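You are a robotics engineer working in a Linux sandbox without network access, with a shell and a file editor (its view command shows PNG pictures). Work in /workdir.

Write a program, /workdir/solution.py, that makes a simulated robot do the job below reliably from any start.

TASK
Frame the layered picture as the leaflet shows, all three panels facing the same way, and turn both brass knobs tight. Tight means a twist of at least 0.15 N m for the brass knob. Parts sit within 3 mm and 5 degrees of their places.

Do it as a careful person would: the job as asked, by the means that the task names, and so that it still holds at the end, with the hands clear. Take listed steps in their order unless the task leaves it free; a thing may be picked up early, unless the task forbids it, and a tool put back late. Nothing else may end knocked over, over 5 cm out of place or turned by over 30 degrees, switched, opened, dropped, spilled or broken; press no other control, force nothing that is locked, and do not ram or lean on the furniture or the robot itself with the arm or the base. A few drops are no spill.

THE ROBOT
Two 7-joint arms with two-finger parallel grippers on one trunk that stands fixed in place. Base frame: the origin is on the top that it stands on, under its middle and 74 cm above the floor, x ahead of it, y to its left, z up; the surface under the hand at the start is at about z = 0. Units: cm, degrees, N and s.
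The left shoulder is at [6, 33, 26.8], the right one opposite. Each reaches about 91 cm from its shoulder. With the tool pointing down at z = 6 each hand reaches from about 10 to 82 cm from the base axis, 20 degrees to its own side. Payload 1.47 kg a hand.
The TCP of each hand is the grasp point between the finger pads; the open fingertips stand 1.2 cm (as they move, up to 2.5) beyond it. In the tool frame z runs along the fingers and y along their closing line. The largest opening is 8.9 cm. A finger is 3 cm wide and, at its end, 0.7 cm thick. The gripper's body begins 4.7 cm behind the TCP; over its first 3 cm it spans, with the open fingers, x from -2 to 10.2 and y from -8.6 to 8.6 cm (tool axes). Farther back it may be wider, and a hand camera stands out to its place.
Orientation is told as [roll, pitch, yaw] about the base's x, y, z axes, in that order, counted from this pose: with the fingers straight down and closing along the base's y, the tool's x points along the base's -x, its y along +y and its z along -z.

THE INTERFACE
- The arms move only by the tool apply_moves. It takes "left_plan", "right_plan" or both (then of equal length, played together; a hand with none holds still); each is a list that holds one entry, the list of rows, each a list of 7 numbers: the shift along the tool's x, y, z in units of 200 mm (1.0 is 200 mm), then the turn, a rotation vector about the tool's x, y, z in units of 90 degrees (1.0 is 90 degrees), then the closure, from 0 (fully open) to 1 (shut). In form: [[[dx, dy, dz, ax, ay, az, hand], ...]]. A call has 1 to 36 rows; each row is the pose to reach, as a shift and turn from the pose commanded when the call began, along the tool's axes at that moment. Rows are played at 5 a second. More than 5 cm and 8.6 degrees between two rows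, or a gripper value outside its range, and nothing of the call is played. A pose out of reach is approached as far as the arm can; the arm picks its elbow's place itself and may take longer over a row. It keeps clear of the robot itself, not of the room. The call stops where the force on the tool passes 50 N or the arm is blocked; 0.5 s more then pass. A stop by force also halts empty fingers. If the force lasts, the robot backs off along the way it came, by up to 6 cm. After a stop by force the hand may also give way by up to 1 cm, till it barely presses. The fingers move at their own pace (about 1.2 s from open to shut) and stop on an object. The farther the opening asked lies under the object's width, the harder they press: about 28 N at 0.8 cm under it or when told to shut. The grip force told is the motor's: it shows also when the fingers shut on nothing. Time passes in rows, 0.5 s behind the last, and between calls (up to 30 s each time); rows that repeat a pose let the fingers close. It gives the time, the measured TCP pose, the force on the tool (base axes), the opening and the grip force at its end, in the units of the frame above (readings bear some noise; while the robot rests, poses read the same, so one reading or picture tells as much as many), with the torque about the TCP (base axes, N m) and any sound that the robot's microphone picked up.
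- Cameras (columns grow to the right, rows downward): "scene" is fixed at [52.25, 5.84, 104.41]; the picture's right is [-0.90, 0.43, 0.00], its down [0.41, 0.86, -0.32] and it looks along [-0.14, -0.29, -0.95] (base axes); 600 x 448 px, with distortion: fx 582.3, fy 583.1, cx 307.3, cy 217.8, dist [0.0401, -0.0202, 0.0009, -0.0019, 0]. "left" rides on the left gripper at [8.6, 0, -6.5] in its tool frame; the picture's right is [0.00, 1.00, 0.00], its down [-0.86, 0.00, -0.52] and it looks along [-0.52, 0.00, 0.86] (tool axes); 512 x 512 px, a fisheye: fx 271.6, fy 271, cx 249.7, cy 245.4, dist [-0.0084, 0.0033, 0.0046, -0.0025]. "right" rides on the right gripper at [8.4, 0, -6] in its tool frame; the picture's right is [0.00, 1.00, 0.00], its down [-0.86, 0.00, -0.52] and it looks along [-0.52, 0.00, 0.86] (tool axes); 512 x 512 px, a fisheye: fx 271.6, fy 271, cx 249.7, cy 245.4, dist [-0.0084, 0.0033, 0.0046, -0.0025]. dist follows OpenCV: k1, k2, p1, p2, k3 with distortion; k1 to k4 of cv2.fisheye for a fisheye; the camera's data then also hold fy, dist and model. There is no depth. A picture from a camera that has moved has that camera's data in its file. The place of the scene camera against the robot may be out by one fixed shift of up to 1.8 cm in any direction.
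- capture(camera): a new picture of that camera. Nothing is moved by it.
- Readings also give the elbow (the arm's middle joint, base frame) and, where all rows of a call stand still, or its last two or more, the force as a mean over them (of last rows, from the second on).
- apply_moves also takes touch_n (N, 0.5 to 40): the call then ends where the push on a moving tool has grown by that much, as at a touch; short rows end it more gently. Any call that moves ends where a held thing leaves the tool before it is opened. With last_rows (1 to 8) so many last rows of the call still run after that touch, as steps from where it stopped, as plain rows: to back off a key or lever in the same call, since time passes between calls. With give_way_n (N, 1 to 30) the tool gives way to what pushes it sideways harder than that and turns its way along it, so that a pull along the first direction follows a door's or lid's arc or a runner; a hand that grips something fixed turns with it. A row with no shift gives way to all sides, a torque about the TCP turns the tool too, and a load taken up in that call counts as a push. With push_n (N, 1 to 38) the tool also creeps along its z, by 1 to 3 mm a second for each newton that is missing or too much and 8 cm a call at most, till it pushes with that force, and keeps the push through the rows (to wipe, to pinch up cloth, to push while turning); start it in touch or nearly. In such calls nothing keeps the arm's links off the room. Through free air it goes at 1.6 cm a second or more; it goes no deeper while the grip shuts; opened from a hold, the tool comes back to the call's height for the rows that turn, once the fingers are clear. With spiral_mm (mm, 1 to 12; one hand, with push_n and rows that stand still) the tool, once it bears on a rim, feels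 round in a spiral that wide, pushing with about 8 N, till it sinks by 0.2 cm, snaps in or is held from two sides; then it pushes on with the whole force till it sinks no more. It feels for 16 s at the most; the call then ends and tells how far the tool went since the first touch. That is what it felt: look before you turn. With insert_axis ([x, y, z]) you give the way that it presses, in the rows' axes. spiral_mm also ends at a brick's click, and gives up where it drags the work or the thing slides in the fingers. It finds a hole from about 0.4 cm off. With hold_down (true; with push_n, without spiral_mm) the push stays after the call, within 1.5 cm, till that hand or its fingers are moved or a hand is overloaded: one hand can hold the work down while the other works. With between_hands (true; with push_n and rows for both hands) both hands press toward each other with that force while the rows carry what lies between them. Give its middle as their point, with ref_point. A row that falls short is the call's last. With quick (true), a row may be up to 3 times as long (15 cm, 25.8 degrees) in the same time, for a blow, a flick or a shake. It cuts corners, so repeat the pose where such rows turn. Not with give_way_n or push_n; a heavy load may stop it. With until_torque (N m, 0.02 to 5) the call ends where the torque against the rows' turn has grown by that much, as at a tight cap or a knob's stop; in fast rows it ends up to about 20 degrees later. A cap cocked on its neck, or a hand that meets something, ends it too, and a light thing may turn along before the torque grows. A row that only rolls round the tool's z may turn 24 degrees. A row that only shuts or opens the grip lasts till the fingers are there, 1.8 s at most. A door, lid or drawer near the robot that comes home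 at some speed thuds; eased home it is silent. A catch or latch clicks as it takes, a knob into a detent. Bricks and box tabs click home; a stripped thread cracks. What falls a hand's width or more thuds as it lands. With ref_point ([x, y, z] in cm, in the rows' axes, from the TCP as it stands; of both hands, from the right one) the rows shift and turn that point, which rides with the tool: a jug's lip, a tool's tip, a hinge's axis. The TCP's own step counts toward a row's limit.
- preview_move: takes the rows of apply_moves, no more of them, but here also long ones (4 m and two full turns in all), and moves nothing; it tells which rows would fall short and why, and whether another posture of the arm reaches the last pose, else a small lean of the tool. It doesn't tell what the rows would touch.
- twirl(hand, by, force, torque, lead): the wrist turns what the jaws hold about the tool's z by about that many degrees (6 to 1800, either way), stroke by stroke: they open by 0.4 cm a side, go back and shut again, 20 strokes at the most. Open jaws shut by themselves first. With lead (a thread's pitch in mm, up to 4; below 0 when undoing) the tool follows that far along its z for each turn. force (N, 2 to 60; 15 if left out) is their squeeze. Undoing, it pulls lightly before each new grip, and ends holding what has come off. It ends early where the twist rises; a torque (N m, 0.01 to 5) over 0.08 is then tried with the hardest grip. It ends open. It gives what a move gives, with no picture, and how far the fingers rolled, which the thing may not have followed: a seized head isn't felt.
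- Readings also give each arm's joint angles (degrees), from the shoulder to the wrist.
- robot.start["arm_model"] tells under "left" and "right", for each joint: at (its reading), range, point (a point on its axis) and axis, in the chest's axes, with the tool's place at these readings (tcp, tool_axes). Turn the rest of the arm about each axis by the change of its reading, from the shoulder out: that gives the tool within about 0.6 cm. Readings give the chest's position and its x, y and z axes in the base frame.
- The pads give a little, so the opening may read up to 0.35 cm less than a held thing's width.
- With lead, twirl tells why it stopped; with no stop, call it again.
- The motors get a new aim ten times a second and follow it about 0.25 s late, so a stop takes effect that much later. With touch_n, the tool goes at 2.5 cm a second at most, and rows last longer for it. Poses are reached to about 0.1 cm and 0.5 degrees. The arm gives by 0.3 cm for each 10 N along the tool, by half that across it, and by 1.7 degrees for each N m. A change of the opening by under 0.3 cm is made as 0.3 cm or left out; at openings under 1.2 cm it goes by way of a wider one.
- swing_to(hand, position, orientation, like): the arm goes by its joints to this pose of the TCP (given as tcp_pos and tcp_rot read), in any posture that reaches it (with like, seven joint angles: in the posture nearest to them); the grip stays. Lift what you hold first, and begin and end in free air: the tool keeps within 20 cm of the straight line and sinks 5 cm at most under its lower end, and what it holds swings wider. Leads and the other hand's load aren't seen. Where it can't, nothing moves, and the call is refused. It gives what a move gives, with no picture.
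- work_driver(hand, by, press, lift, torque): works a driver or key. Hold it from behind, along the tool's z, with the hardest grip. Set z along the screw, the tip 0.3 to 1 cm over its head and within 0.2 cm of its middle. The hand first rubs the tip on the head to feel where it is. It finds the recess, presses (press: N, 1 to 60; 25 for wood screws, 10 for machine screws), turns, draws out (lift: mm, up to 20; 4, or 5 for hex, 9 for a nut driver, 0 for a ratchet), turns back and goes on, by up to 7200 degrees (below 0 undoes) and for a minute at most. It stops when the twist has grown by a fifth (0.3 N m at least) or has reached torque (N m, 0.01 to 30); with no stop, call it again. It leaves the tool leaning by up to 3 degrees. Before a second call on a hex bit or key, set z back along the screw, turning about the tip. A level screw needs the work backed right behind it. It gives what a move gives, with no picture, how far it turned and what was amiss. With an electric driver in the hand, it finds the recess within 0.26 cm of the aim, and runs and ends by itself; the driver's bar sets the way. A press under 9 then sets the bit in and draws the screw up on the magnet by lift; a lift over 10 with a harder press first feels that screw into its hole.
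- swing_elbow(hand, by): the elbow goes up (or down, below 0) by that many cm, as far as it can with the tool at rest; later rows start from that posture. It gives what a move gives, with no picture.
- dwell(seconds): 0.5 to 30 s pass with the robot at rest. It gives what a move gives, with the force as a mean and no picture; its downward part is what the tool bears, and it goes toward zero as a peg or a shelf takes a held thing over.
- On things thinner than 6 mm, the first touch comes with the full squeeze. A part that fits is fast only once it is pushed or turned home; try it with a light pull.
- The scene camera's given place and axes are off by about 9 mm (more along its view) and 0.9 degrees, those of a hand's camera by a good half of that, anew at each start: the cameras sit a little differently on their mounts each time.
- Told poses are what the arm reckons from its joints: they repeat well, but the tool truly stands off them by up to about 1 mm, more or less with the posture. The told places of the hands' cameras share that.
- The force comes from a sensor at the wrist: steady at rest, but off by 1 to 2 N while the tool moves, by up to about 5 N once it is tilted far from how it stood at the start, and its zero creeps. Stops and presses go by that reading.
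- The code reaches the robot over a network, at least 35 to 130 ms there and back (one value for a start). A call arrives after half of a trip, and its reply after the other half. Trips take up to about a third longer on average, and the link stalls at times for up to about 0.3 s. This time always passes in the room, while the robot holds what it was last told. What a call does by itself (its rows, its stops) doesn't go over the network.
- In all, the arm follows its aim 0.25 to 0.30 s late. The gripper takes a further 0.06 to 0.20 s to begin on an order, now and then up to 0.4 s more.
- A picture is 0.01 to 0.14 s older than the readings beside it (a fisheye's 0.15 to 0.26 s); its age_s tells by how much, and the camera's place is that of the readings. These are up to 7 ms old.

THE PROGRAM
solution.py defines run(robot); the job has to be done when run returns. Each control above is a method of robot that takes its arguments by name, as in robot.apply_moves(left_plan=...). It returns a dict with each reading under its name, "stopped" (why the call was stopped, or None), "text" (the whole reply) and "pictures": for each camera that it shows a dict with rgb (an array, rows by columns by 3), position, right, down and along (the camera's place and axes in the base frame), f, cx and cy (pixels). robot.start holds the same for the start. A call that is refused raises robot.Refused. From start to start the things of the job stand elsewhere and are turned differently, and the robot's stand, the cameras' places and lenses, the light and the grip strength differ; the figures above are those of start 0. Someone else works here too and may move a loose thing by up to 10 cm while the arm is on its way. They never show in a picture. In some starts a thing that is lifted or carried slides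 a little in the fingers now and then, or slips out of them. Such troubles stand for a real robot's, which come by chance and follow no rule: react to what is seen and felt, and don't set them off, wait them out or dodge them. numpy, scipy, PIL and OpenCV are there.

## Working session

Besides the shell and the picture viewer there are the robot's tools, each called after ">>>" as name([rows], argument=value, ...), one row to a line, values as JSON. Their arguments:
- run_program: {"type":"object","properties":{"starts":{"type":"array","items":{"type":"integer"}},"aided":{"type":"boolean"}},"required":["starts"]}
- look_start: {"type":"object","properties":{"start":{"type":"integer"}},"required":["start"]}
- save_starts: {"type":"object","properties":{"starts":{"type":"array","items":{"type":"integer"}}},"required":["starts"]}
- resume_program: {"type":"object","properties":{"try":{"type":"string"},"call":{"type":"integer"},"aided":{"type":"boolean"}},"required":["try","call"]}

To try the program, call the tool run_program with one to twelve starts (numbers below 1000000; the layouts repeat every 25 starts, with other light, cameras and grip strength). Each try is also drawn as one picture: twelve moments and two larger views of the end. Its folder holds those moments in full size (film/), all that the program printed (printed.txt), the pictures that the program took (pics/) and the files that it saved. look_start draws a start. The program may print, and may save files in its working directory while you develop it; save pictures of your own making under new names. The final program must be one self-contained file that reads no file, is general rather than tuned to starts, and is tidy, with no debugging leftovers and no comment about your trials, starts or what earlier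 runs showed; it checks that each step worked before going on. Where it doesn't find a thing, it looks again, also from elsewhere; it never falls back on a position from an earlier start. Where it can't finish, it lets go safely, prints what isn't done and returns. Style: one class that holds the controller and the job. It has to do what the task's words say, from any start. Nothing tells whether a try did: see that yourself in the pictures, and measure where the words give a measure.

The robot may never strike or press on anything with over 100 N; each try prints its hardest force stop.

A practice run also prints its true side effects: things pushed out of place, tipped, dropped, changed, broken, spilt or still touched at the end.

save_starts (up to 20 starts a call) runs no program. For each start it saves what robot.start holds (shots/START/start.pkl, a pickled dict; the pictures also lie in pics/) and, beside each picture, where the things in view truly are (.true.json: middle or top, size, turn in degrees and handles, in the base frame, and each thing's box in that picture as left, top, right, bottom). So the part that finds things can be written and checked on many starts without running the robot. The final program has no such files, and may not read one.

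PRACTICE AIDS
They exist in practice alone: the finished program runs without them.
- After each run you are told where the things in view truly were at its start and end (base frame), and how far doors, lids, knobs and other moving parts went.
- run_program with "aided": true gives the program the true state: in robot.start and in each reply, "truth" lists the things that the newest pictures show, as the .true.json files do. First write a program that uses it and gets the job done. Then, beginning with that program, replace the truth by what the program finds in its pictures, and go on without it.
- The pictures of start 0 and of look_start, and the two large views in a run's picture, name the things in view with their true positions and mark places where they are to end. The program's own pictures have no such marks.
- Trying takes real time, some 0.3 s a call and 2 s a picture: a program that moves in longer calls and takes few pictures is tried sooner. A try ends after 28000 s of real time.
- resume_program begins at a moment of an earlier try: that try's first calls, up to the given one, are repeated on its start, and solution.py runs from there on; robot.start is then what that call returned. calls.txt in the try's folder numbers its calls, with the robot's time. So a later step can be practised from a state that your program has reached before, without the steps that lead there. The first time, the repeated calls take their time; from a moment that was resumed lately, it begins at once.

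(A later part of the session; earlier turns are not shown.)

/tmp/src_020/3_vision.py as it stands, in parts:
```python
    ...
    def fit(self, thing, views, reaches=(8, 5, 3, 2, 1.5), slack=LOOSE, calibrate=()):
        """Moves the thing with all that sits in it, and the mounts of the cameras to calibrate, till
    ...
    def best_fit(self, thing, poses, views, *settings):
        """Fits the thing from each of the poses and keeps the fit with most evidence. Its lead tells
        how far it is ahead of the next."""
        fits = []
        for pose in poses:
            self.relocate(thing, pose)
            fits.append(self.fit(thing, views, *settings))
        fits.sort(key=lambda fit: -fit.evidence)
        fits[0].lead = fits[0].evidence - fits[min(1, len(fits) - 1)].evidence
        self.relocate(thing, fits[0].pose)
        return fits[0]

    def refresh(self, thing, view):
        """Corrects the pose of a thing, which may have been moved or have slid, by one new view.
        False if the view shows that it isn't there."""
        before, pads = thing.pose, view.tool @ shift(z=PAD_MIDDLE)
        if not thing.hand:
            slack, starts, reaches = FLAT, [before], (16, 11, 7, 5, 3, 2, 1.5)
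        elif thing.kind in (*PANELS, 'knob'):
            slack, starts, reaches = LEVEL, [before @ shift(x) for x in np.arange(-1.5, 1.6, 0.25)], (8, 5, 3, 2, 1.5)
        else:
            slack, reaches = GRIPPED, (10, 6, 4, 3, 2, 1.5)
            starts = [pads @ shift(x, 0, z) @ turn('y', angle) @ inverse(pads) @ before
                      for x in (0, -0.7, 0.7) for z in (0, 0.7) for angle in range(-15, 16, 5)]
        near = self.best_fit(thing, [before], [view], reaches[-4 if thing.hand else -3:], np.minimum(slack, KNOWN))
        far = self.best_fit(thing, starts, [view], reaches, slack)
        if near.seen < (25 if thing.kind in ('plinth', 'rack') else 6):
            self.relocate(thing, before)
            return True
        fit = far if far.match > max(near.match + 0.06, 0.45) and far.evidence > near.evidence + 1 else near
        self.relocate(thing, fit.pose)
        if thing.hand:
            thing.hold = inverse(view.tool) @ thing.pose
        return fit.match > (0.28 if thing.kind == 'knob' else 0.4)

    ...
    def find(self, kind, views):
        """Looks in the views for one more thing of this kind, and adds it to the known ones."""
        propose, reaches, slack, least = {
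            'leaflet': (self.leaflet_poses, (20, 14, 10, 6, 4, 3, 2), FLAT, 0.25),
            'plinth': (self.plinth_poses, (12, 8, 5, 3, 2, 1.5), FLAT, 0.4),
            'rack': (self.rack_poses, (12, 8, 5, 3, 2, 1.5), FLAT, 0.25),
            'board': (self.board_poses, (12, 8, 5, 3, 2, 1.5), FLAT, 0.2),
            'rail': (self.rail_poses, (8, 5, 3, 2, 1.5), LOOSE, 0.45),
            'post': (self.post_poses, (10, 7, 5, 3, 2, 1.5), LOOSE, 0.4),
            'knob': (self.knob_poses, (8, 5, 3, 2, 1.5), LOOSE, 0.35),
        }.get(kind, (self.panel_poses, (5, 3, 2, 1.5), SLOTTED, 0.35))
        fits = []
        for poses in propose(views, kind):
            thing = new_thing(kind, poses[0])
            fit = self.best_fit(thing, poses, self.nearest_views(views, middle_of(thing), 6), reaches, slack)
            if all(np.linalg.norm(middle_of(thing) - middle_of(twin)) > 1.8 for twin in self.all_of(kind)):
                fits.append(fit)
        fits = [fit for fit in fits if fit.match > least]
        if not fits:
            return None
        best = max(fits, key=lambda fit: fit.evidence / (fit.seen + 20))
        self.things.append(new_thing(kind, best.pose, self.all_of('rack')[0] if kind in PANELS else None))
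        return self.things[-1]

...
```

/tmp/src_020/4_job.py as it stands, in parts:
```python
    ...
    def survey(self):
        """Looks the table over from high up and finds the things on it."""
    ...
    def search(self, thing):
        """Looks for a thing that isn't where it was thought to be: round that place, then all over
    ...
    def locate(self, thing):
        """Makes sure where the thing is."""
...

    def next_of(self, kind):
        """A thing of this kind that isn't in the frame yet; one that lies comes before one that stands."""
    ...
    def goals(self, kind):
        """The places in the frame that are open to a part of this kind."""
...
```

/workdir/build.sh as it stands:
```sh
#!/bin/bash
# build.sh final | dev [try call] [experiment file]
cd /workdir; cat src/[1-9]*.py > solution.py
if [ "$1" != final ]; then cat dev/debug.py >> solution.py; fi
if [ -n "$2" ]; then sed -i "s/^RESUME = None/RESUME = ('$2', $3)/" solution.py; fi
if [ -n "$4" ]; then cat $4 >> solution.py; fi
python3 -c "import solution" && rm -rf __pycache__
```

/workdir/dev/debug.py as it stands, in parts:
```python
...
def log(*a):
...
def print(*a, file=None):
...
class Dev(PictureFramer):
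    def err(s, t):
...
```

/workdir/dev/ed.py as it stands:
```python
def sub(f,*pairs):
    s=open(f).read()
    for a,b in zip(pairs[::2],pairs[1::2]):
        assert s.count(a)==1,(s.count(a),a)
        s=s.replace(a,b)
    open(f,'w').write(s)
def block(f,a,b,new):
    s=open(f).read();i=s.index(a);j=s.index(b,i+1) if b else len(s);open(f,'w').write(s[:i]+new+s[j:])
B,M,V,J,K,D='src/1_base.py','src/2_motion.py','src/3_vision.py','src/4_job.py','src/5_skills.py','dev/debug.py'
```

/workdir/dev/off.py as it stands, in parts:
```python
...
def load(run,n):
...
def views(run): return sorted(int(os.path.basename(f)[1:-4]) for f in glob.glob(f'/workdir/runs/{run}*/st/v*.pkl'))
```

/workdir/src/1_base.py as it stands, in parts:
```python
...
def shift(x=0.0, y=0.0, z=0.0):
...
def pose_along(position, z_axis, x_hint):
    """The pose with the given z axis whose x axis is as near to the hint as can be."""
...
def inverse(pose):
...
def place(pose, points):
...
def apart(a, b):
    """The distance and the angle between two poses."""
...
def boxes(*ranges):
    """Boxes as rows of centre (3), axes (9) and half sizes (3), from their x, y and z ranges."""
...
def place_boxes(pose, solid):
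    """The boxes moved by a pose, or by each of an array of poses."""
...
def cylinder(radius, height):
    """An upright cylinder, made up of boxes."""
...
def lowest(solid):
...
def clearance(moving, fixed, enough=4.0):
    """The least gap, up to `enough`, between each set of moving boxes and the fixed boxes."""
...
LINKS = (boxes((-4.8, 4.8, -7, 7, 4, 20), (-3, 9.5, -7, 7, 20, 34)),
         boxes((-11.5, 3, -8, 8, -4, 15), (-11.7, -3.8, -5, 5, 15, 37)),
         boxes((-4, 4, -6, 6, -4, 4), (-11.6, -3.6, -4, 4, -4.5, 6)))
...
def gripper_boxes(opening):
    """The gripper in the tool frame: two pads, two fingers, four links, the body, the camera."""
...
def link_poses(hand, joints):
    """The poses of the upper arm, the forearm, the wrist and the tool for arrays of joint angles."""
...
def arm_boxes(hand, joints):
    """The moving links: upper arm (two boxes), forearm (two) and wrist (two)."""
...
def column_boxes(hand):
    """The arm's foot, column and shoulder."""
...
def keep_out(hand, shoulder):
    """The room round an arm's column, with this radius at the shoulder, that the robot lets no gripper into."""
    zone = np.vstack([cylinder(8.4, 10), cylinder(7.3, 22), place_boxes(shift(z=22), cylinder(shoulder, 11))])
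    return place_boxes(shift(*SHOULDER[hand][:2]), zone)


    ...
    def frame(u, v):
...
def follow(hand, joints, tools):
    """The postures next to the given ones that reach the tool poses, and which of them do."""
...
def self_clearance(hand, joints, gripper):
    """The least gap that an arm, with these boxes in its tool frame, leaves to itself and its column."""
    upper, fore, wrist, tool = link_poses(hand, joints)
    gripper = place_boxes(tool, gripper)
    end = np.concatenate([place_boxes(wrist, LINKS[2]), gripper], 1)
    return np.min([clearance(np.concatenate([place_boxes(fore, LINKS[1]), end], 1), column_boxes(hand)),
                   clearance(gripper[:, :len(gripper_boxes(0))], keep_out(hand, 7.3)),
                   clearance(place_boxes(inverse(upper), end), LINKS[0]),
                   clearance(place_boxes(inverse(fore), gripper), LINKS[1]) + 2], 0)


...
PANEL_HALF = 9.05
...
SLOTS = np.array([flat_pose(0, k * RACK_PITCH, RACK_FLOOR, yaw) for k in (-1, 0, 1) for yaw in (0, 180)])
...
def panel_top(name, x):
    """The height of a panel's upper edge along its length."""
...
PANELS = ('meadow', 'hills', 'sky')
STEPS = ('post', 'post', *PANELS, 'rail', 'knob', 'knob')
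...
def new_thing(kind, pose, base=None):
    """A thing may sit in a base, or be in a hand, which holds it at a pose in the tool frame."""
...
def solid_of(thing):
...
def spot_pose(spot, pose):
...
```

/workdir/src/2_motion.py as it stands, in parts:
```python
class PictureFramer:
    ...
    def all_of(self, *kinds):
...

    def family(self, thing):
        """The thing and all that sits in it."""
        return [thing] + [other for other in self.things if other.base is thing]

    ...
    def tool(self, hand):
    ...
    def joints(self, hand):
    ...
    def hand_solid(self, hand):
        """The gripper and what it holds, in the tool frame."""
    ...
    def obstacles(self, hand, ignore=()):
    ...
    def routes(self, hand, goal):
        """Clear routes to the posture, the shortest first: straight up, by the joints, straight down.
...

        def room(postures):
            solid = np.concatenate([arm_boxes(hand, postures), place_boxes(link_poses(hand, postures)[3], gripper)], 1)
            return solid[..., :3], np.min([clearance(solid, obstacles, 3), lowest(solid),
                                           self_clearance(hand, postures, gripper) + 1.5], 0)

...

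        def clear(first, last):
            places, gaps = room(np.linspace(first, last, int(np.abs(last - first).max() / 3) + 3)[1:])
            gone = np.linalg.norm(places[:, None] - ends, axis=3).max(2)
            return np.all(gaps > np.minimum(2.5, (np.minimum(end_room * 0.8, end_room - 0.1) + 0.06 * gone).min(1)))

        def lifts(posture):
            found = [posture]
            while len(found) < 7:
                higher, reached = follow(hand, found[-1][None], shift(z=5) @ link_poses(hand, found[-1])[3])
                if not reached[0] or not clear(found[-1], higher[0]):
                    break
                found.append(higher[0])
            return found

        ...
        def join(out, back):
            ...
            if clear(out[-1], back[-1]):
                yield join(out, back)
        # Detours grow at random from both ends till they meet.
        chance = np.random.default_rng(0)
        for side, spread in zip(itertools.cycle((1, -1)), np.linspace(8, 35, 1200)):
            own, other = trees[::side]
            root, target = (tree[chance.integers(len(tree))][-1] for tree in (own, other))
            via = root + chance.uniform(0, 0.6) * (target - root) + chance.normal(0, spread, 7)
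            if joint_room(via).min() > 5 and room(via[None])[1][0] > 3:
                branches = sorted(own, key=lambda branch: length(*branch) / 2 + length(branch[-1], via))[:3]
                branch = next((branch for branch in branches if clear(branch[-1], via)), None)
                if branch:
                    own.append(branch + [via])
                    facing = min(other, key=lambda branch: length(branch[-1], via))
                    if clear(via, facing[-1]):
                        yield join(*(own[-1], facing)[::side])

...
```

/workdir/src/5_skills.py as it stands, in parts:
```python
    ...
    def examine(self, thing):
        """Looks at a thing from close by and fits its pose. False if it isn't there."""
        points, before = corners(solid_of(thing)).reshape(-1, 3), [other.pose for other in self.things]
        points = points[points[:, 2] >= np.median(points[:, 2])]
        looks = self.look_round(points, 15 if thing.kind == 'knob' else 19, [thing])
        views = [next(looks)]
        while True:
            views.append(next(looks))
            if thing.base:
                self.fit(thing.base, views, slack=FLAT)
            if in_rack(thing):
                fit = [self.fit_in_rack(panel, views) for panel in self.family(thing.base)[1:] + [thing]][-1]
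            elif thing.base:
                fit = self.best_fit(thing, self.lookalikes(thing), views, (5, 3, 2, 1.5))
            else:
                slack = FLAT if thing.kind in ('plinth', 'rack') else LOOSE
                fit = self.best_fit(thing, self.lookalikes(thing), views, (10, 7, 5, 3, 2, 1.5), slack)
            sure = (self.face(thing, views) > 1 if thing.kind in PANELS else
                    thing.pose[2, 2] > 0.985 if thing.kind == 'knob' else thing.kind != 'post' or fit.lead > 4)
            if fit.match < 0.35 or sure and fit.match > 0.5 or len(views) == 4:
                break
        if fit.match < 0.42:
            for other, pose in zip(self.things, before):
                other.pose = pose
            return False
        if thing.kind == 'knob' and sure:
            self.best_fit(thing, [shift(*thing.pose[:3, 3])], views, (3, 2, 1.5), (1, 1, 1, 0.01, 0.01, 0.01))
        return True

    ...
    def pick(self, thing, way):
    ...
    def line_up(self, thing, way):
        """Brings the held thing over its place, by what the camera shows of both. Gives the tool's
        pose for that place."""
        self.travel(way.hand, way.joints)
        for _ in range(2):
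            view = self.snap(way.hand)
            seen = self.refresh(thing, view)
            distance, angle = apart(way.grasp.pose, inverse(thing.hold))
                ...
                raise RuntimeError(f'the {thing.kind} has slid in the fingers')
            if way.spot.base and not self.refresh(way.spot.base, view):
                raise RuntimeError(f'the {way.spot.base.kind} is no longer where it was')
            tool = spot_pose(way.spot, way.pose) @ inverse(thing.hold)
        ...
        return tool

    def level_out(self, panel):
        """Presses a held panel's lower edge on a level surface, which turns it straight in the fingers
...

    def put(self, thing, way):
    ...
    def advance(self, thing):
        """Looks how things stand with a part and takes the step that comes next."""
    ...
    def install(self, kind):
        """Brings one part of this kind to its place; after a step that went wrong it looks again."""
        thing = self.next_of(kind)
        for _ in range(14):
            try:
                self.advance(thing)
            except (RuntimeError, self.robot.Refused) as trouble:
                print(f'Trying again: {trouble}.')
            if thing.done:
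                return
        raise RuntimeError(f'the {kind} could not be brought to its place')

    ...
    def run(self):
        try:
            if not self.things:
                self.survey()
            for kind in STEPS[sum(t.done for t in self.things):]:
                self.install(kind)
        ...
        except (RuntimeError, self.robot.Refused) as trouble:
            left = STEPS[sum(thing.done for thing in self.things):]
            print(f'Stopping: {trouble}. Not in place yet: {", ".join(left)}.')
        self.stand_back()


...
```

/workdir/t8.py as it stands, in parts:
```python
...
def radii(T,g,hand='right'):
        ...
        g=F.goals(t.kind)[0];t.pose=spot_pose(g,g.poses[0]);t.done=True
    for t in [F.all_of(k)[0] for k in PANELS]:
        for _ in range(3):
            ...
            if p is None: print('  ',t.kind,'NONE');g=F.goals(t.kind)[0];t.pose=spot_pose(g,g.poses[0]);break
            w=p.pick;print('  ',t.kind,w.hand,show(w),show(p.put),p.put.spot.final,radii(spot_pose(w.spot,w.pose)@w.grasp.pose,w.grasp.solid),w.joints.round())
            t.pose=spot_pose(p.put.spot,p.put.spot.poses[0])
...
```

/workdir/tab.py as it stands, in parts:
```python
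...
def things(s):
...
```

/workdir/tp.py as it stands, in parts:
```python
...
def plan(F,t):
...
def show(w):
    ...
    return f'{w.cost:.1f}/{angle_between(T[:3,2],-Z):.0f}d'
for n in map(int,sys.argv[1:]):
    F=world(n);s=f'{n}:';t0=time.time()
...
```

```bash
cd /workdir && cat > /tmp/r.py <<'E'
exec(open('dev/off.py').read())
F,v=load('020_start224',209)
T=v.tool.copy();T[:3,3]=(13.57,-18.07,7.06)
G=place_boxes(T,gripper_boxes(1.29))
for p in F.all_of(*PANELS):
    xs=np.linspace(-PANEL_HALF,PANEL_HALF,73)
    fine=place_boxes(p.pose,boxes(*[(a,b,-.2,.2,0,panel_top(p.kind,(a+b)/2)) for a,b in zip(xs,xs[1:])]))
    print(p.kind,clearance(G[:,None],solid_of(p)),'\n',clearance(G[:,None],fine),place(inverse(p.pose),T[:3,3]))
E
python3 /tmp/r.py
```

```text
sky [ 3.77  4.    3.24  4.    1.78  4.   -0.05  4.    0.56  1.98  4.    4.    4.  ] 
 [ 3.77  4.    3.24  4.    1.78  4.   -0.05  4.    0.56  1.98  4.    4.    4.  ] [-3.22 -5.6   6.04]
hills [4.   3.1  4.   2.39 4.   0.54 4.   0.58 1.71 4.   4.   4.   4.  ] 
 [4.   3.1  4.   2.34 4.   0.48 4.   0.04 1.22 4.   4.   4.   4.  ] [-3.22  4.85  6.08]
meadow [0.19 0.52 0.29 0.74 3.22 3.14 4.   4.   4.   4.   4.   4.   4.  ] 
 [0.16 0.52 0.27 0.74 3.18 3.19 4.   4.   4.   4.   4.   4.   4.  ] [-3.2  -0.37  6.04]
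```

```bash
cd /workdir && python3 - <<'E'
exec(open('dev/ed.py').read())
block(B,'''    slices = [(a, b, -0.2, 0.2, 0, panel_top''','''def leaflet_shape''','''    stride = 24 if name == 'sky' else 3
    slices = [boxes(a, b, -0.2, 0.2, 0, panel_top(name, np.linspace(a, b, 5)).min())
              for a, b in zip(xs[::stride], xs[stride::stride])]
    ridge = np.column_stack([xs, 0 * xs, panel_top(name, xs) - 0.04])[::2] if name == 'hills' else []
    slices += [place_boxes(pose_along(a, b - a, Y), boxes(-0.2, 0.2, -1, 0, 0, np.linalg.norm(b - a)))
               for a, b in zip(ridge, ridge[1:])]
    return Record(solid=np.vstack(slices), edges=np.vstack(rows))


''')
E
python3 /tmp/r.py; sed -i 's/for k in PANELS\]:/for k in PANELS[:int(os.environ.get("NP",3))]]:/; s/,w.joints.round())/,w.joints.round(),w.grasp.pose[:3,3],"drop",p.put.drop)/' t8.py; export NP=1; (python3 t8.py 2 4 16 10 12 24 9 14 0 1 6 7 > /tmp/o1 2>&1 &  python3 t8.py 5 8 15 22 17 19 3 11 13 18 20 21 23 > /tmp/o2 2>&1; wait); cat /tmp/o1 /tmp/o2 | sed 's/np.float64(\([^)]*\))/\1/g; s/ rack.*//' | tr '\n' ' ' | sed -E 's/ +/ /g; s/ ([0-9]+ meadow)/\n\1/g'
```

```text
sky [ 3.77  4.    3.24  4.    1.78  4.   -0.05  4.    0.56  1.98  4.    4.    4.  ] 
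 [ 3.77  4.    3.24  4.    1.78  4.   -0.05  4.    0.56  1.98  4.    4.    4.  ] [-3.22 -5.6   6.04]
hills [4.   3.1  4.   2.35 4.   0.49 4.   0.1  1.3  4.   4.   4.   4.  ] 
 [4.   3.1  4.   2.34 4.   0.48 4.   0.04 1.22 4.   4.   4.   4.  ] [-3.22  4.85  6.08]
meadow [0.19 0.52 0.29 0.74 3.22 3.14 4.   4.   4.   4.   4.   4.   4.  ] 
 [0.16 0.52 0.27 0.74 3.18 3.19 4.   4.   4.   4.   4.   4.   4.  ] [-3.2  -0.37  6.04]
2 meadow right 5.7/12d 1.9/10d True [13.4, 9.6, 9.5, 9.2, 8.8] [ 3. -25. 7. 160. -160. -48. -144.] [ 2.5 -0. 5.85] drop 0
4 meadow right 5.8/12d 2.5/10d True [13.3, 9.3, 9.3, 9.1, 8.6] [ -1. -26. 10. 161. -158. -48. -144.] [ 2.5 -0. 5.85] drop 0
16 meadow right 6.8/12d 1.8/10d True [12.6, 9.0, 8.7, 8.6, 8.6] [ -6. -23. 7. 160. -161. -48. -153.] [ 3.25 -0. 5.6 ] drop 0
10 meadow right 5.2/12d 1.9/10d True [14.5, 10.8, 10.5, 10.4, 10.3] [ -2. -20. 1. 157. -164. -47. -143.] [ 2.5 -0. 5.85] drop 0
12 meadow right 7.8/12d 6.0/10d True [10.9, 8.3, 8.0, 7.8, 7.6] [ 3. -26. -1. 162. -165. -47. -143.] [ 4.75 -0. 5.34] drop 4
24 meadow right 6.7/21d 3.7/20d True [12.5, 8.2, 8.1, 8.3, 7.6] [ 1. -25. -0. 164. -154. -50. -145.] [ 2. -0. 6.03] drop 1
9 meadow right 6.7/12d 2.0/10d True [12.8, 8.6, 8.4, 8.4, 7.8] [ -1. -34. 13. 165. -154. -49. -128.] [ 2.5 -0. 5.85] drop 0
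14 meadow right 6.4/12d 2.1/10d True [12.9, 8.7, 8.6, 8.7, 8.0] [ -12. -29. 14. 163. -155. -50. -145.] [ 2.5 -0. 5.85] drop 0
0 meadow right 3.2/8d 1.5/0d True [48.4, 46.8, 47.0, 47.2, 47.9] [ 2. 22. -1. 106. -3. 59. -112.] [ 3.75 -0. 4.24] drop 0
1 meadow right 3.2/8d 1.4/0d True [50.9, 44.1, 44.2, 47.4, 48.9] [ 6. 23. -8. 106. -5. 55. -145.] [ 3.75 -0. 4.24] drop 0
6 meadow right 2.9/13d 2.0/10d True [49.3, 42.3, 42.3, 44.9, 44.7] [ -9. 15. 9. 117. -20. 48. -124.] [ 2.5 -0. 5.85] drop 0
7 meadow right 3.7/21d 6.0/20d True [55.0, 56.2, 55.5, 55.1, 56.6] [-12. 46. 1. 64. -0. 91. 24.] [-3.5 0. 5.53] drop 4
5 meadow right 5.8/12d 2.0/10d True [13.6, 9.4, 9.3, 9.4, 8.7] [ -14. -28. 16. 162. -155. -49. -145.] [ 2.5 -0. 5.85] drop 0
8 meadow right 7.0/6d 1.9/0d True [13.2, 8.9, 8.9, 8.9, 8.4] [ -19. -38. 28. 164. -153. -49. -141.] [ 3.75 -0. 5.44] drop 0
15 meadow right 7.1/12d 1.9/10d True [12.4, 8.2, 8.1, 8.2, 7.6] [ -1. -30. 7. 164. -159. -48. -136.] [ 3.25 -0. 5.6 ] drop 0
22 meadow right 6.4/12d 1.9/10d True [13.2, 9.0, 8.8, 8.9, 8.4] [ -2. -29. 9. 163. -158. -47. -136.] [ 3.25 -0. 5.6 ] drop 0
17 meadow right 7.0/8d 1.5/0d True [10.6, 9.7, 9.0, 8.3, 7.9] [ -1. -28. 11. 163. -163. -40. -147.] [ 3.75 -0. 4.24] drop 0
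19 meadow right 6.7/12d 1.8/10d True [13.0, 8.7, 8.6, 8.7, 8.1] [ 1. -29. 8. 163. -159. -47. -136.] [ 3.25 -0. 5.6 ] drop 0
3 meadow right 5.5/12d 2.5/10d True [14.7, 10.4, 10.3, 10.4, 9.9] [ 29. -25. 3. 160. -162. -45. -127.] [ 3.25 -0. 5.6 ] drop 0
11 meadow right 7.1/6d 2.4/0d True [13.1, 9.3, 8.7, 8.2, 7.7] [111. -34. -24. 163. 155. -48. -19.] [ 3.75 -0. 5.44] drop 0
13 meadow right 2.9/13d 2.2/10d True [50.4, 42.2, 42.1, 44.7, 45.3] [ -12. 15. 9. 117. -20. 46. -132.] [ 2.5 -0. 5.85] drop 0
18 meadow right 2.8/13d 2.1/10d True [53.2, 50.1, 49.9, 50.0, 50.2] [ -1. 25. -0. 101. -14. 59. -106.] [ 2.5 -0. 5.85] drop 0
20 meadow right 2.8/13d 2.0/10d True [53.6, 46.3, 46.2, 48.8, 48.9] [ 1. 21. -3. 107. -15. 50. -130.] [ 2.5 -0. 5.85] drop 0
21 meadow right 3.2/8d 1.5/0d True [51.7, 49.0, 49.2, 50.2, 50.8] [ -4. 27. 1. 98. -5. 61. -121.] [ 3.75 -0. 4.24] drop 0
23 meadow right 2.8/13d 2.0/10d True [54.3, 51.2, 51.1, 51.3, 51.5] [ 2. 27. -4. 97. -12. 60. -106.] [ 2.5 -0. 5.85] drop 0 
```

```bash
cd /workdir && cat > /tmp/r.py <<'E'
__name__='x'
exec(open('t8.py').read())
import re
for run in ('020_start212','020_start224','017_start10','017_start2','017_start3','020_start206'):
    L=open(f'runs/{run}/log.txt').read().split('\n')
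    for i,l in enumerate(L):
        m=re.match(r' +#(\d+) refresh rack',l)
        if m:
            F,v=load(run,int(m[1]));nx=[x for x in L[i:] if 'touch_n' in x][0]
            T=v.tool.copy();T[:3,3]=np.array(re.search(r' p\[(.*?)\]',nx)[1].split(),float)
            r=radii(T,gripper_boxes(1.3))
            if min(r)<9: print(run,m[1],np.array(r),np.array(radii(v.tool,gripper_boxes(1.3))),clearance(place_boxes(T,gripper_boxes(1.3))[:,None],keep_out('right',7.3)))
    seen=set()
    for l in L:
        m=re.search(r'REFUSED.*?\[(.*?)\]',l)
        if m and m[1] not in seen:
            seen.add(m[1]);q=np.array(m[1].split(),float);T=link_poses('right',q)[3];g=gripper_boxes(6 if '206' in run else 1.3)
            u,f,w,t=link_poses('right',q[None]);G=place_boxes(t,g)
            print('  refused',run,q,np.array(radii(T,g)),'upper',clearance(place_boxes(inverse(u),G),LINKS[0]),'fore',clearance(place_boxes(inverse(f),G),LINKS[1]))
E
python3 /tmp/r.py 2>&1 | sed -E 's/ +/ /g' | cut -c1-200 | head -50
```

```text
020_start212 157 [12.2 8.4 8.2 8. 7.7] [99. 12. 8.2 8. 7.4] [4. 4. 4. 4. 4. 2.14 4. 0.16 1.09 0.36 4. 4. 4. ]
020_start212 198 [9.5 8.2 6.6 6.5 7.3] [99. 99. 9. 8.4 7.2] [ 2.46 0.48 2.72 0. 4. 0.71 4. -0.14 -0.34 0.31 2.65 4. 4. ]
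 refused 020_start212 [ 44. -38. -6. 149. 78. -4. 2.] [99. 99. 99. 99. 99.] upper [4.] fore [2.54]
020_start224 275 [10.7 9.8 8.5 8.7 9.6] [99. 99. 10.4 10.1 9. ] [3.56 1.58 3.79 1.22 4. 2.83 4. 2.18 1.79 2.28 3.33 4. 4. ]
 refused 020_start224 [ 2. 37. -2. 61. -9. 92. -44.] [99. 99. 99. 99. 55.5] upper [4.] fore [1.66]
 refused 020_start224 [ -14. -41. 20. 151. -156. -73. -134.] [99. 99. 99. 99. 8.9] upper [4.] fore [0.78]
 refused 020_start224 [ -14. -38. 22. 158. -154. -63. -136.] [99. 99. 13.8 11. 8.8] upper [4.] fore [0.72]
 refused 020_start224 [-11. -33. 3. 140. -78. -1. -33.] [99. 99. 99. 99. 99.] upper [4.] fore [2.83]
 refused 020_start206 [134. 3. 34. 161. 144. -59. -12.] [99. 11.2 7.1 7. 9.3] upper [4.] fore [0.51]
 refused 020_start206 [140. 17. 31. 162. 135. -53. 5.] [10.8 7. 7. 9.6 9.8] upper [4.] fore [0.58]
```

```bash
cd /workdir && python3 - <<'E'
exec(open('dev/ed.py').read())
sub(B,"cylinder(8.4, 10), cylinder(7.3, 22)","cylinder(8.2, 10), cylinder(6.8, 22)","keep_out(hand, 7.3)","keep_out(hand, 6.8)")
E
export NP=2; (python3 t8.py 2 4 16 12 > /tmp/o1 2>&1 &  python3 t8.py 24 8 15 17 > /tmp/o2 2>&1; wait); cat /tmp/o1 /tmp/o2 | sed 's/np.float64(\([^)]*\))/\1/g; s/ rack.*//' | sed -E 's/ +/ /g'; cat > /tmp/r.py <<'E'
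exec(open('tp.py').read().split('for n in map')[0])
for run,n,k in (('020_start212',148,'meadow'),('020_start212',194,'hills'),('020_start224',202,'meadow'),('020_start206',48,'post'),('020_start206',55,'post'),('020_start206',62,'post')):
    F,v=load(run,n);t=F.next_of(k)
    if k=='post': F.fit(t,[v,load(run,views(run)[views(run).index(n)-1])[1]])
    p=F.plan(t);t0=time.time();r=next(F.routes(p.pick.hand,p.pick.joints),None)
    print(run,k,p.pick.hand,show(p.pick),show(p.put),p.put.spot.final,p.put.drop,p.pick.joints.round(),r and len(r),round(time.time()-t0,1))
E
python3 /tmp/r.py
```

```text
2
 meadow right 5.6/12d 1.9/10d True [13.4, 9.6, 9.5, 9.2, 8.8] [ 3. -25. 7. 160. -160. -48. -144.] [ 2.5 -0. 5.85] drop 0
 hills right 6.5/6d 1.8/0d True [10.2, 8.4, 6.8, 7.0, 7.7] [ 7. -40. 35. 160. -157. -62. 64.] [-4.5 0. 8.56] drop 0
4
 meadow right 5.7/12d 2.5/10d True [13.3, 9.3, 9.3, 9.1, 8.6] [ -1. -26. 10. 161. -158. -48. -144.] [ 2.5 -0. 5.85] drop 0
 hills right 5.4/21d 1.8/20d True [10.8, 10.0, 7.7, 8.0, 8.8] [120. -69. -31. 167. -30. 101. -25.] [-3.5 0. 9.45] drop 0
16
 meadow right 6.7/12d 1.8/10d True [12.6, 9.0, 8.7, 8.6, 8.6] [ -6. -23. 7. 160. -161. -48. -153.] [ 3.25 -0. 5.6 ] drop 0
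 hills right 6.5/6d 2.4/0d True [10.8, 9.7, 7.9, 7.6, 7.7] [ 67. -35. -33. 158. 158. -60. -87.] [ 6. -0. 8.53] drop 0
12
 meadow right 7.6/12d 6.0/10d True [10.9, 8.3, 8.0, 7.8, 7.6] [ 3. -26. -1. 162. -165. -47. -143.] [ 4.75 -0. 5.34] drop 4
 hills right 6.0/21d 2.1/20d True [9.8, 8.7, 7.0, 7.0, 7.7] [126. -72. -33. 168. -29. 104. -16.] [-3.5 0. 9.45] drop 0
24
 meadow right 5.4/12d 4.9/10d True [13.4, 9.8, 9.5, 9.4, 9.4] [ 95. -23. -11. 159. 160. -49. 154.] [-1.75 0. 6.1 ] drop 2
 hills right 3.7/21d 1.5/20d True [11.2, 10.6, 9.2, 9.4, 10.5] [ 85. -54. -2. 167. -9. 86. -42.] [-2.75 0. 9.14] drop 0
8
 meadow right 7.0/6d 1.9/0d True [13.2, 8.9, 8.9, 8.9, 8.4] [ -19. -38. 28. 164. -153. -49. -141.] [ 3.75 -0. 5.44] drop 0
 hills right 4.6/21d 2.9/20d True [10.9, 10.2, 8.3, 8.5, 9.6] [ 99. -60. -20. 168. -22. 93. -33.] [-2.75 0. 9.14] drop 0
15
 meadow right 7.0/12d 1.9/10d True [12.4, 8.2, 8.1, 8.2, 7.6] [ -14. -32. 16. 165. -154. -50. -144.] [ 3.25 -0. 5.6 ] drop 0
 hills right 3.9/21d 2.4/20d True [11.7, 10.4, 9.2, 9.0, 9.7] [ 85. -54. -2. 167. -10. 88. -42.] [-3.5 0. 9.45] drop 0
17
 meadow right 6.7/8d 1.5/0d True [10.6, 9.7, 9.0, 8.3, 7.9] [ -1. -28. 11. 163. -163. -40. -147.] [ 3.75 -0. 4.24] drop 0
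 hills right 5.9/0d 1.8/0d True [10.5, 9.4, 7.4, 6.7, 6.7] [ 64. -42. -30. 162. 157. -58. -89.] [ 4.5 -0. 7.68] drop 0
020_start212 meadow right 7.0/12d 5.1/10d True 2 [ 90. -29.  -6. 163. 161. -50. 145.] None 2.8
020_start212 hills right 6.1/21d 2.1/20d True 0 [126. -73. -33. 168. -29. 104. -16.] 2 0.2
020_start224 meadow right 7.9/6d 2.1/0d True 0 [  -3.  -38.   22.  165. -159.  -47. -126.] None 2.7
020_start206 post right 4.3/32d 0.9/60d True 0 [133.  -5.  22. 166. 143. -43. -23.] None 2.6
020_start206 post right 5.2/45d 1.0/45d True 0 [156.  16.  14. 161. 139. -50.  -1.] None 2.3
020_start206 post right 5.2/45d 1.0/45d True 0 [139.  17.  32. 162. 135. -53.   5.] None 2.9
```

```bash
cd /workdir && cat > /tmp/r.py <<'E'
exec(open('tp.py').read().split('for n in map')[0])
def parts(F,q,hand='right'):
    g=F.hand_solid(hand);u,f,w,t=link_poses(hand,q[None]);G=place_boxes(t,g);end=np.concatenate([place_boxes(w,LINKS[2]),G],1)
    solid=np.concatenate([arm_boxes(hand,q[None]),G],1)
    return np.r_[clearance(np.concatenate([place_boxes(f,LINKS[1]),end],1),column_boxes(hand)),clearance(G,keep_out(hand,6.8)),clearance(place_boxes(inverse(u),end),LINKS[0]),clearance(place_boxes(inverse(f),G),LINKS[1])+2,clearance(solid,F.obstacles(hand))]
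for run,n,q,w in (('020_start212',148,[90,-29,-6,163,161,-50,145.],1.3),('020_start224',202,[-3,-38,22,165,-159,-47,-126.],1.3),('020_start206',48,[133,-5,22,166,143,-43,-23.],6),('020_start206',55,[156,16,14,161,139,-50,-1.],6)):
    F,v=load(run,n);q=q0=np.array(q);F.reading['right_grip_width']=w;print(run,'start',F.joints('right'),parts(F,F.joints('right')))
    for k in range(6):
        print('  ',q.round(),link_poses('right',q)[3][:3,3].round(),parts(F,q))
        q,ok=follow('right',q[None],shift(z=5)@link_poses('right',q)[3]);q=q[0]
        if not ok[0]: print('unreached');break
    t0=time.time();r=next(F.routes('right',q0),None);print(r and len(r),time.time()-t0)
E
python3 /tmp/r.py
```

```text
020_start212 start [100.2 -43.5  13.3 167.8  -3.9  70.  140.5] [4.   4.   4.   3.13 3.93]
   [ 90. -29.  -6. 163. 161. -50. 145.] [ 14. -22.  13.] [0.19 0.48 4.   2.56 2.36]
   [ 91. -35.  -7. 158. 162. -61. 142.] [ 14. -22.  18.] [0.19 0.88 4.   3.03 4.  ]
   [ 91. -38.  -7. 151. 163. -71. 139.] [ 14. -22.  23.] [0.19 0.94 4.   3.27 4.  ]
   [ 91. -40.  -7. 143. 164. -79. 137.] [ 14. -22.  28.] [0.82 1.08 4.   3.16 4.  ]
   [ 92. -39.  -7. 135. 164. -87. 135.] [ 14. -22.  33.] [3.64 3.04 4.   2.72 4.  ]
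unreached
None 2.6117184162139893
020_start224 start [  14.1  -45.3  -32.6  157.6  -14.7   82.7 -152.1] [4.   3.07 4.   2.54 4.  ]
   [  -3.  -38.   22.  165. -159.  -47. -126.] [ 18. -25.  13.] [-0.11  1.02  4.    2.83  2.38]
   [  -3.  -43.   20.  159. -161.  -58. -125.] [ 18. -25.  18.] [0.29 1.32 4.   3.37 4.  ]
   [  -4.  -46.   18.  152. -163.  -67. -124.] [ 18. -25.  23.] [0.63 1.48 4.   3.54 4.  ]
   [  -5.  -46.   17.  144. -165.  -76. -123.] [ 18. -25.  28.] [0.77 1.53 4.   3.4  4.  ]
   [  -5.  -45.   16.  136. -166.  -83. -122.] [ 18. -25.  33.] [3.01 2.4  4.   3.11 4.  ]
   [  -6.  -43.   15.  126. -167.  -90. -122.] [ 18. -25.  38.] [4.   4.   4.   2.68 4.  ]
unreached
2 0.07304883003234863
020_start206 start [  68.9  -25.5   -5.9  161.4    9.6   60.9 -151.9] [4.   4.   4.   3.74 4.  ]
   [133.  -5.  22. 166. 143. -43. -23.] [  4. -17.   9.] [1.72 1.17 4.   1.83 4.  ]
   [132. -17.  18. 163. 150. -52. -40.] [  4. -17.  14.] [1.38 1.17 4.   2.06 4.  ]
   [132. -25.  13. 158. 153. -62. -51.] [  4. -17.  19.] [1.92 1.17 4.   2.75 4.  ]
   [132. -31.  10. 152. 154. -71. -58.] [  4. -17.  24.] [1.92 1.17 4.   2.73 4.  ]
   [133. -33.   8. 145. 154. -79. -64.] [  4. -17.  29.] [2.59 1.56 3.39 2.47 4.  ]
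   [133. -34.   6. 137. 153. -86. -69.] [  4. -17.  34.] [4.   4.   4.   2.09 4.  ]
unreached
None 2.634639263153076
020_start206 start [ 82.2 -32.8  -4.7 162.5 -25.1  59.4 -57. ] [4.   4.   4.   3.34 3.13]
   [156.  16.  14. 161. 139. -50.  -1.] [  3. -18.   8.] [2.02 0.09 4.   2.58 2.98]
   [152.   3.  15. 161. 145. -58. -14.] [  3. -18.  13.] [1.54 0.14 4.   2.47 2.94]
   [150.  -8.  14. 159. 148. -67. -26.] [  3. -18.  18.] [0.33 0.14 4.   2.2  3.27]
   [149. -17.  12. 155. 150. -75. -35.] [  3. -18.  23.] [0.33 0.14 2.69 2.1  3.82]
   [148. -23.  10. 150. 149. -84. -43.] [  3. -18.  28.] [0.46 0.14 1.29 1.98 4.  ]
unreached
None 2.924795627593994
```

```bash
cd /workdir && python3 - <<'E'
exec(open('dev/ed.py').read())
sub(M,"def room(postures):","def room(postures, leeway=1.5):","self_clearance(hand, postures, gripper) + 1.5], 0)","self_clearance(hand, postures, gripper) + leeway], 0)",
"def clear(first, last):","def clear(first, last, leeway=1.5):","/ 3) + 3)[1:])","/ 3) + 3)[1:], leeway)","not clear(found[-1], higher[0])","not clear(found[-1], higher[0], 2.8)")
E
sed -i 's/^    for k in range(6):/    for k in range(0):/' /tmp/r.py; cat >> /tmp/r.py <<'E'
    g=F.routes('right',q0)
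    def tr(frame,ev,arg):
        if ev=='return' and frame.f_code.co_name=='routes': print([len(t) for t in frame.f_locals['trees']],[sum(len(b)==1 for b in t) for t in frame.f_locals['trees']])
    sys.setprofile(tr);next(g,None);sys.setprofile(None)
E
python3 /tmp/r.py
```

```text
020_start212 start [100.2 -43.5  13.3 167.8  -3.9  70.  140.5] [4.   4.   4.   3.13 3.93]
None 4.092982530593872
[7, 5] [7, 5]
020_start224 start [  14.1  -45.3  -32.6  157.6  -14.7   82.7 -152.1] [4.   3.07 4.   2.54 4.  ]
2 0.0779566764831543
[7, 6] [7, 6]
020_start206 start [  68.9  -25.5   -5.9  161.4    9.6   60.9 -151.9] [4.   4.   4.   3.74 4.  ]
None 2.610944986343384
[1, 6] [1, 6]
020_start206 start [ 82.2 -32.8  -4.7 162.5 -25.1  59.4 -57. ] [4.   4.   4.   3.34 3.13]
None 2.9252748489379883
[1, 5] [1, 5]
```

```bash
cd /workdir && sed -i 's/room(via\[None\])\[1\]\[0\] > 3:/room(via[None])[1][0] > 2.9:/' src/2_motion.py && sed -i 's/print(r and len(r),time.time()-t0)/print(r and [(p.round(),link_poses("right",p)[3][:3,3].round()) for p,_ in r],time.time()-t0)/' /tmp/r.py && python3 /tmp/r.py | sed -E 's/ +/ /g; s/array//g'
```

```text
020_start212 start [100.2 -43.5 13.3 167.8 -3.9 70. 140.5] [4. 4. 4. 3.13 3.93]
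[(([ 99., -48., 10., 137., -7., 104., 134.]), ([ 3., -15., 33.])), (([ 84., -57., 2., 130., 22., 67., 157.]), ([ 1., -3., 52.])), (([ 84., -60., -6., 145., 39., 63., 123.]), ([ 1., -2., 45.])), (([ 89., -47., -6., 147., 75., 7., 125.]), ([16., 9., 49.])), (([ 83., -48., 3., 155., 131., -24., 153.]), ([22., -2., 32.])), (([ 91., -35., -7., 158., 162., -61., 142.]), ([ 14., -22., 18.])), (([ 90., -29., -6., 163., 161., -50., 145.]), ([ 14., -22., 13.]))] 1.101123332977295
[12, 25] [7, 5]
020_start224 start [ 14.1 -45.3 -32.6 157.6 -14.7 82.7 -152.1] [4. 3.07 4. 2.54 4. ]
[(([ -3., -43., 20., 159., -161., -58., -125.]), ([ 18., -25., 18.])), (([ -3., -38., 22., 165., -159., -47., -126.]), ([ 18., -25., 13.]))] 0.08169031143188477
[7, 6] [7, 6]
020_start206 start [ 68.9 -25.5 -5.9 161.4 9.6 60.9 -151.9] [4. 4. 4. 3.74 4. ]
[(([ 54., -14., -5., 148., 23., 38., -147.]), ([29., -0., 16.])), (([ 95., -31., -11., 152., 108., -36., -96.]), ([28., -2., 28.])), (([103., -38., 7., 158., 117., -27., -81.]), ([11., 2., 27.])), (([132., -31., 10., 152., 154., -71., -58.]), ([ 4., -17., 24.])), (([133., -5., 22., 166., 143., -43., -23.]), ([ 4., -17., 9.]))] 0.28052783012390137
[3, 10] [1, 6]
020_start206 start [ 82.2 -32.8 -4.7 162.5 -25.1 59.4 -57. ] [4. 4. 4. 3.34 3.13]
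[(([ 75., -29., -4., 152., -32., 53., -58.]), ([24., -4., 20.])), (([ 66., -29., 4., 140., -9., 52., -50.]), ([22., 3., 28.])), (([113., -32., 6., 164., 121., -48., -49.]), ([15., -6., 22.])), (([149., -17., 12., 155., 150., -75., -35.]), ([ 3., -18., 23.])), (([156., 16., 14., 161., 139., -50., -1.]), ([ 3., -18., 8.]))] 0.3561532497406006
[4, 7] [1, 5]
```

```bash
cd /workdir && python3 - <<'E'
exec(open('dev/ed.py').read())
sub(M,"np.min([clearance(solid, obstacles, 3), lowest(solid),","np.min([clearance(solid, obstacles, 3), lowest(solid) - 3,")
sub(V,'''        fits = []
        for poses in propose(views, kind):
''','''        fits, goals = [], self.goals(kind) if kind in self.steps_left()[:1] else []
        for poses in [*propose(views, kind), *([spot_pose(goal, goal.poses[0])] for goal in goals)]:
''',
'''        self.things.append(new_thing(kind, best.pose, self.all_of('rack')[0] if kind in PANELS else None))
''','''        racks = [rack for rack in self.all_of('rack') for slot in SLOTS
                 if kind in PANELS and np.all(np.less(apart(rack.pose @ slot, best.pose), (1, 10)))]
        self.things.append(new_thing(kind, best.pose, *racks))
''',"return fit.match > (0.28 if thing.kind == 'knob' else 0.4)","return fit.match > (0.28 if thing.kind == 'knob' else 0.33 if thing.hand else 0.4)")
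sub(M,'''    def family(self''','''    def steps_left(self):
        return STEPS[sum(thing.done for thing in self.things):]

    def family(self''')
sub(K,'''                raise RuntimeError(f'the {way.spot.base.kind} is no longer where it was')''','''                self.locate(way.spot.base)
                raise RuntimeError(f'the {way.spot.base.kind} has been moved')''',
'''        thing = self.next_of(kind)
        for _ in range(14):
            try:
                self.advance(thing)
            except (RuntimeError, self.robot.Refused) as trouble:
                print(f'Trying again: {trouble}.')
            if thing.done:
                return
''','''        thing = None
        for _ in range(14):
            try:
                thing = thing or self.next_of(kind)
                self.advance(thing)
                if thing.done:
                    return
            except (RuntimeError, self.robot.Refused) as trouble:
                print(f'Trying again: {trouble}.')
''','''            if not self.things:
                self.survey()
            for kind in STEPS[sum(t.done for t in self.things):]:''','''            self.survey()
            for kind in self.steps_left():''',
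'''            left = STEPS[sum(thing.done for thing in self.things):]
            print(f'Stopping: {trouble}. Not in place yet: {", ".join(left)}.')''','''            print(f'Stopping: {trouble}. Not in place yet: {", ".join(self.steps_left())}.')''',
"if fit.match < 0.42:","if fit.match < 0.38:","if fit.match < 0.35 or sure","if fit.match < 0.3 or sure")
sub(D,"    def level_out(","    def survey(s):\n        if not s.things:\n            super().survey(); log('survey', *[f'{t.kind}{s.err(t)[3:].split(\" tilt\")[0]}' for t in s.things])\n    def level_out(")
E
./build.sh dev
```

```text
(no output)
```

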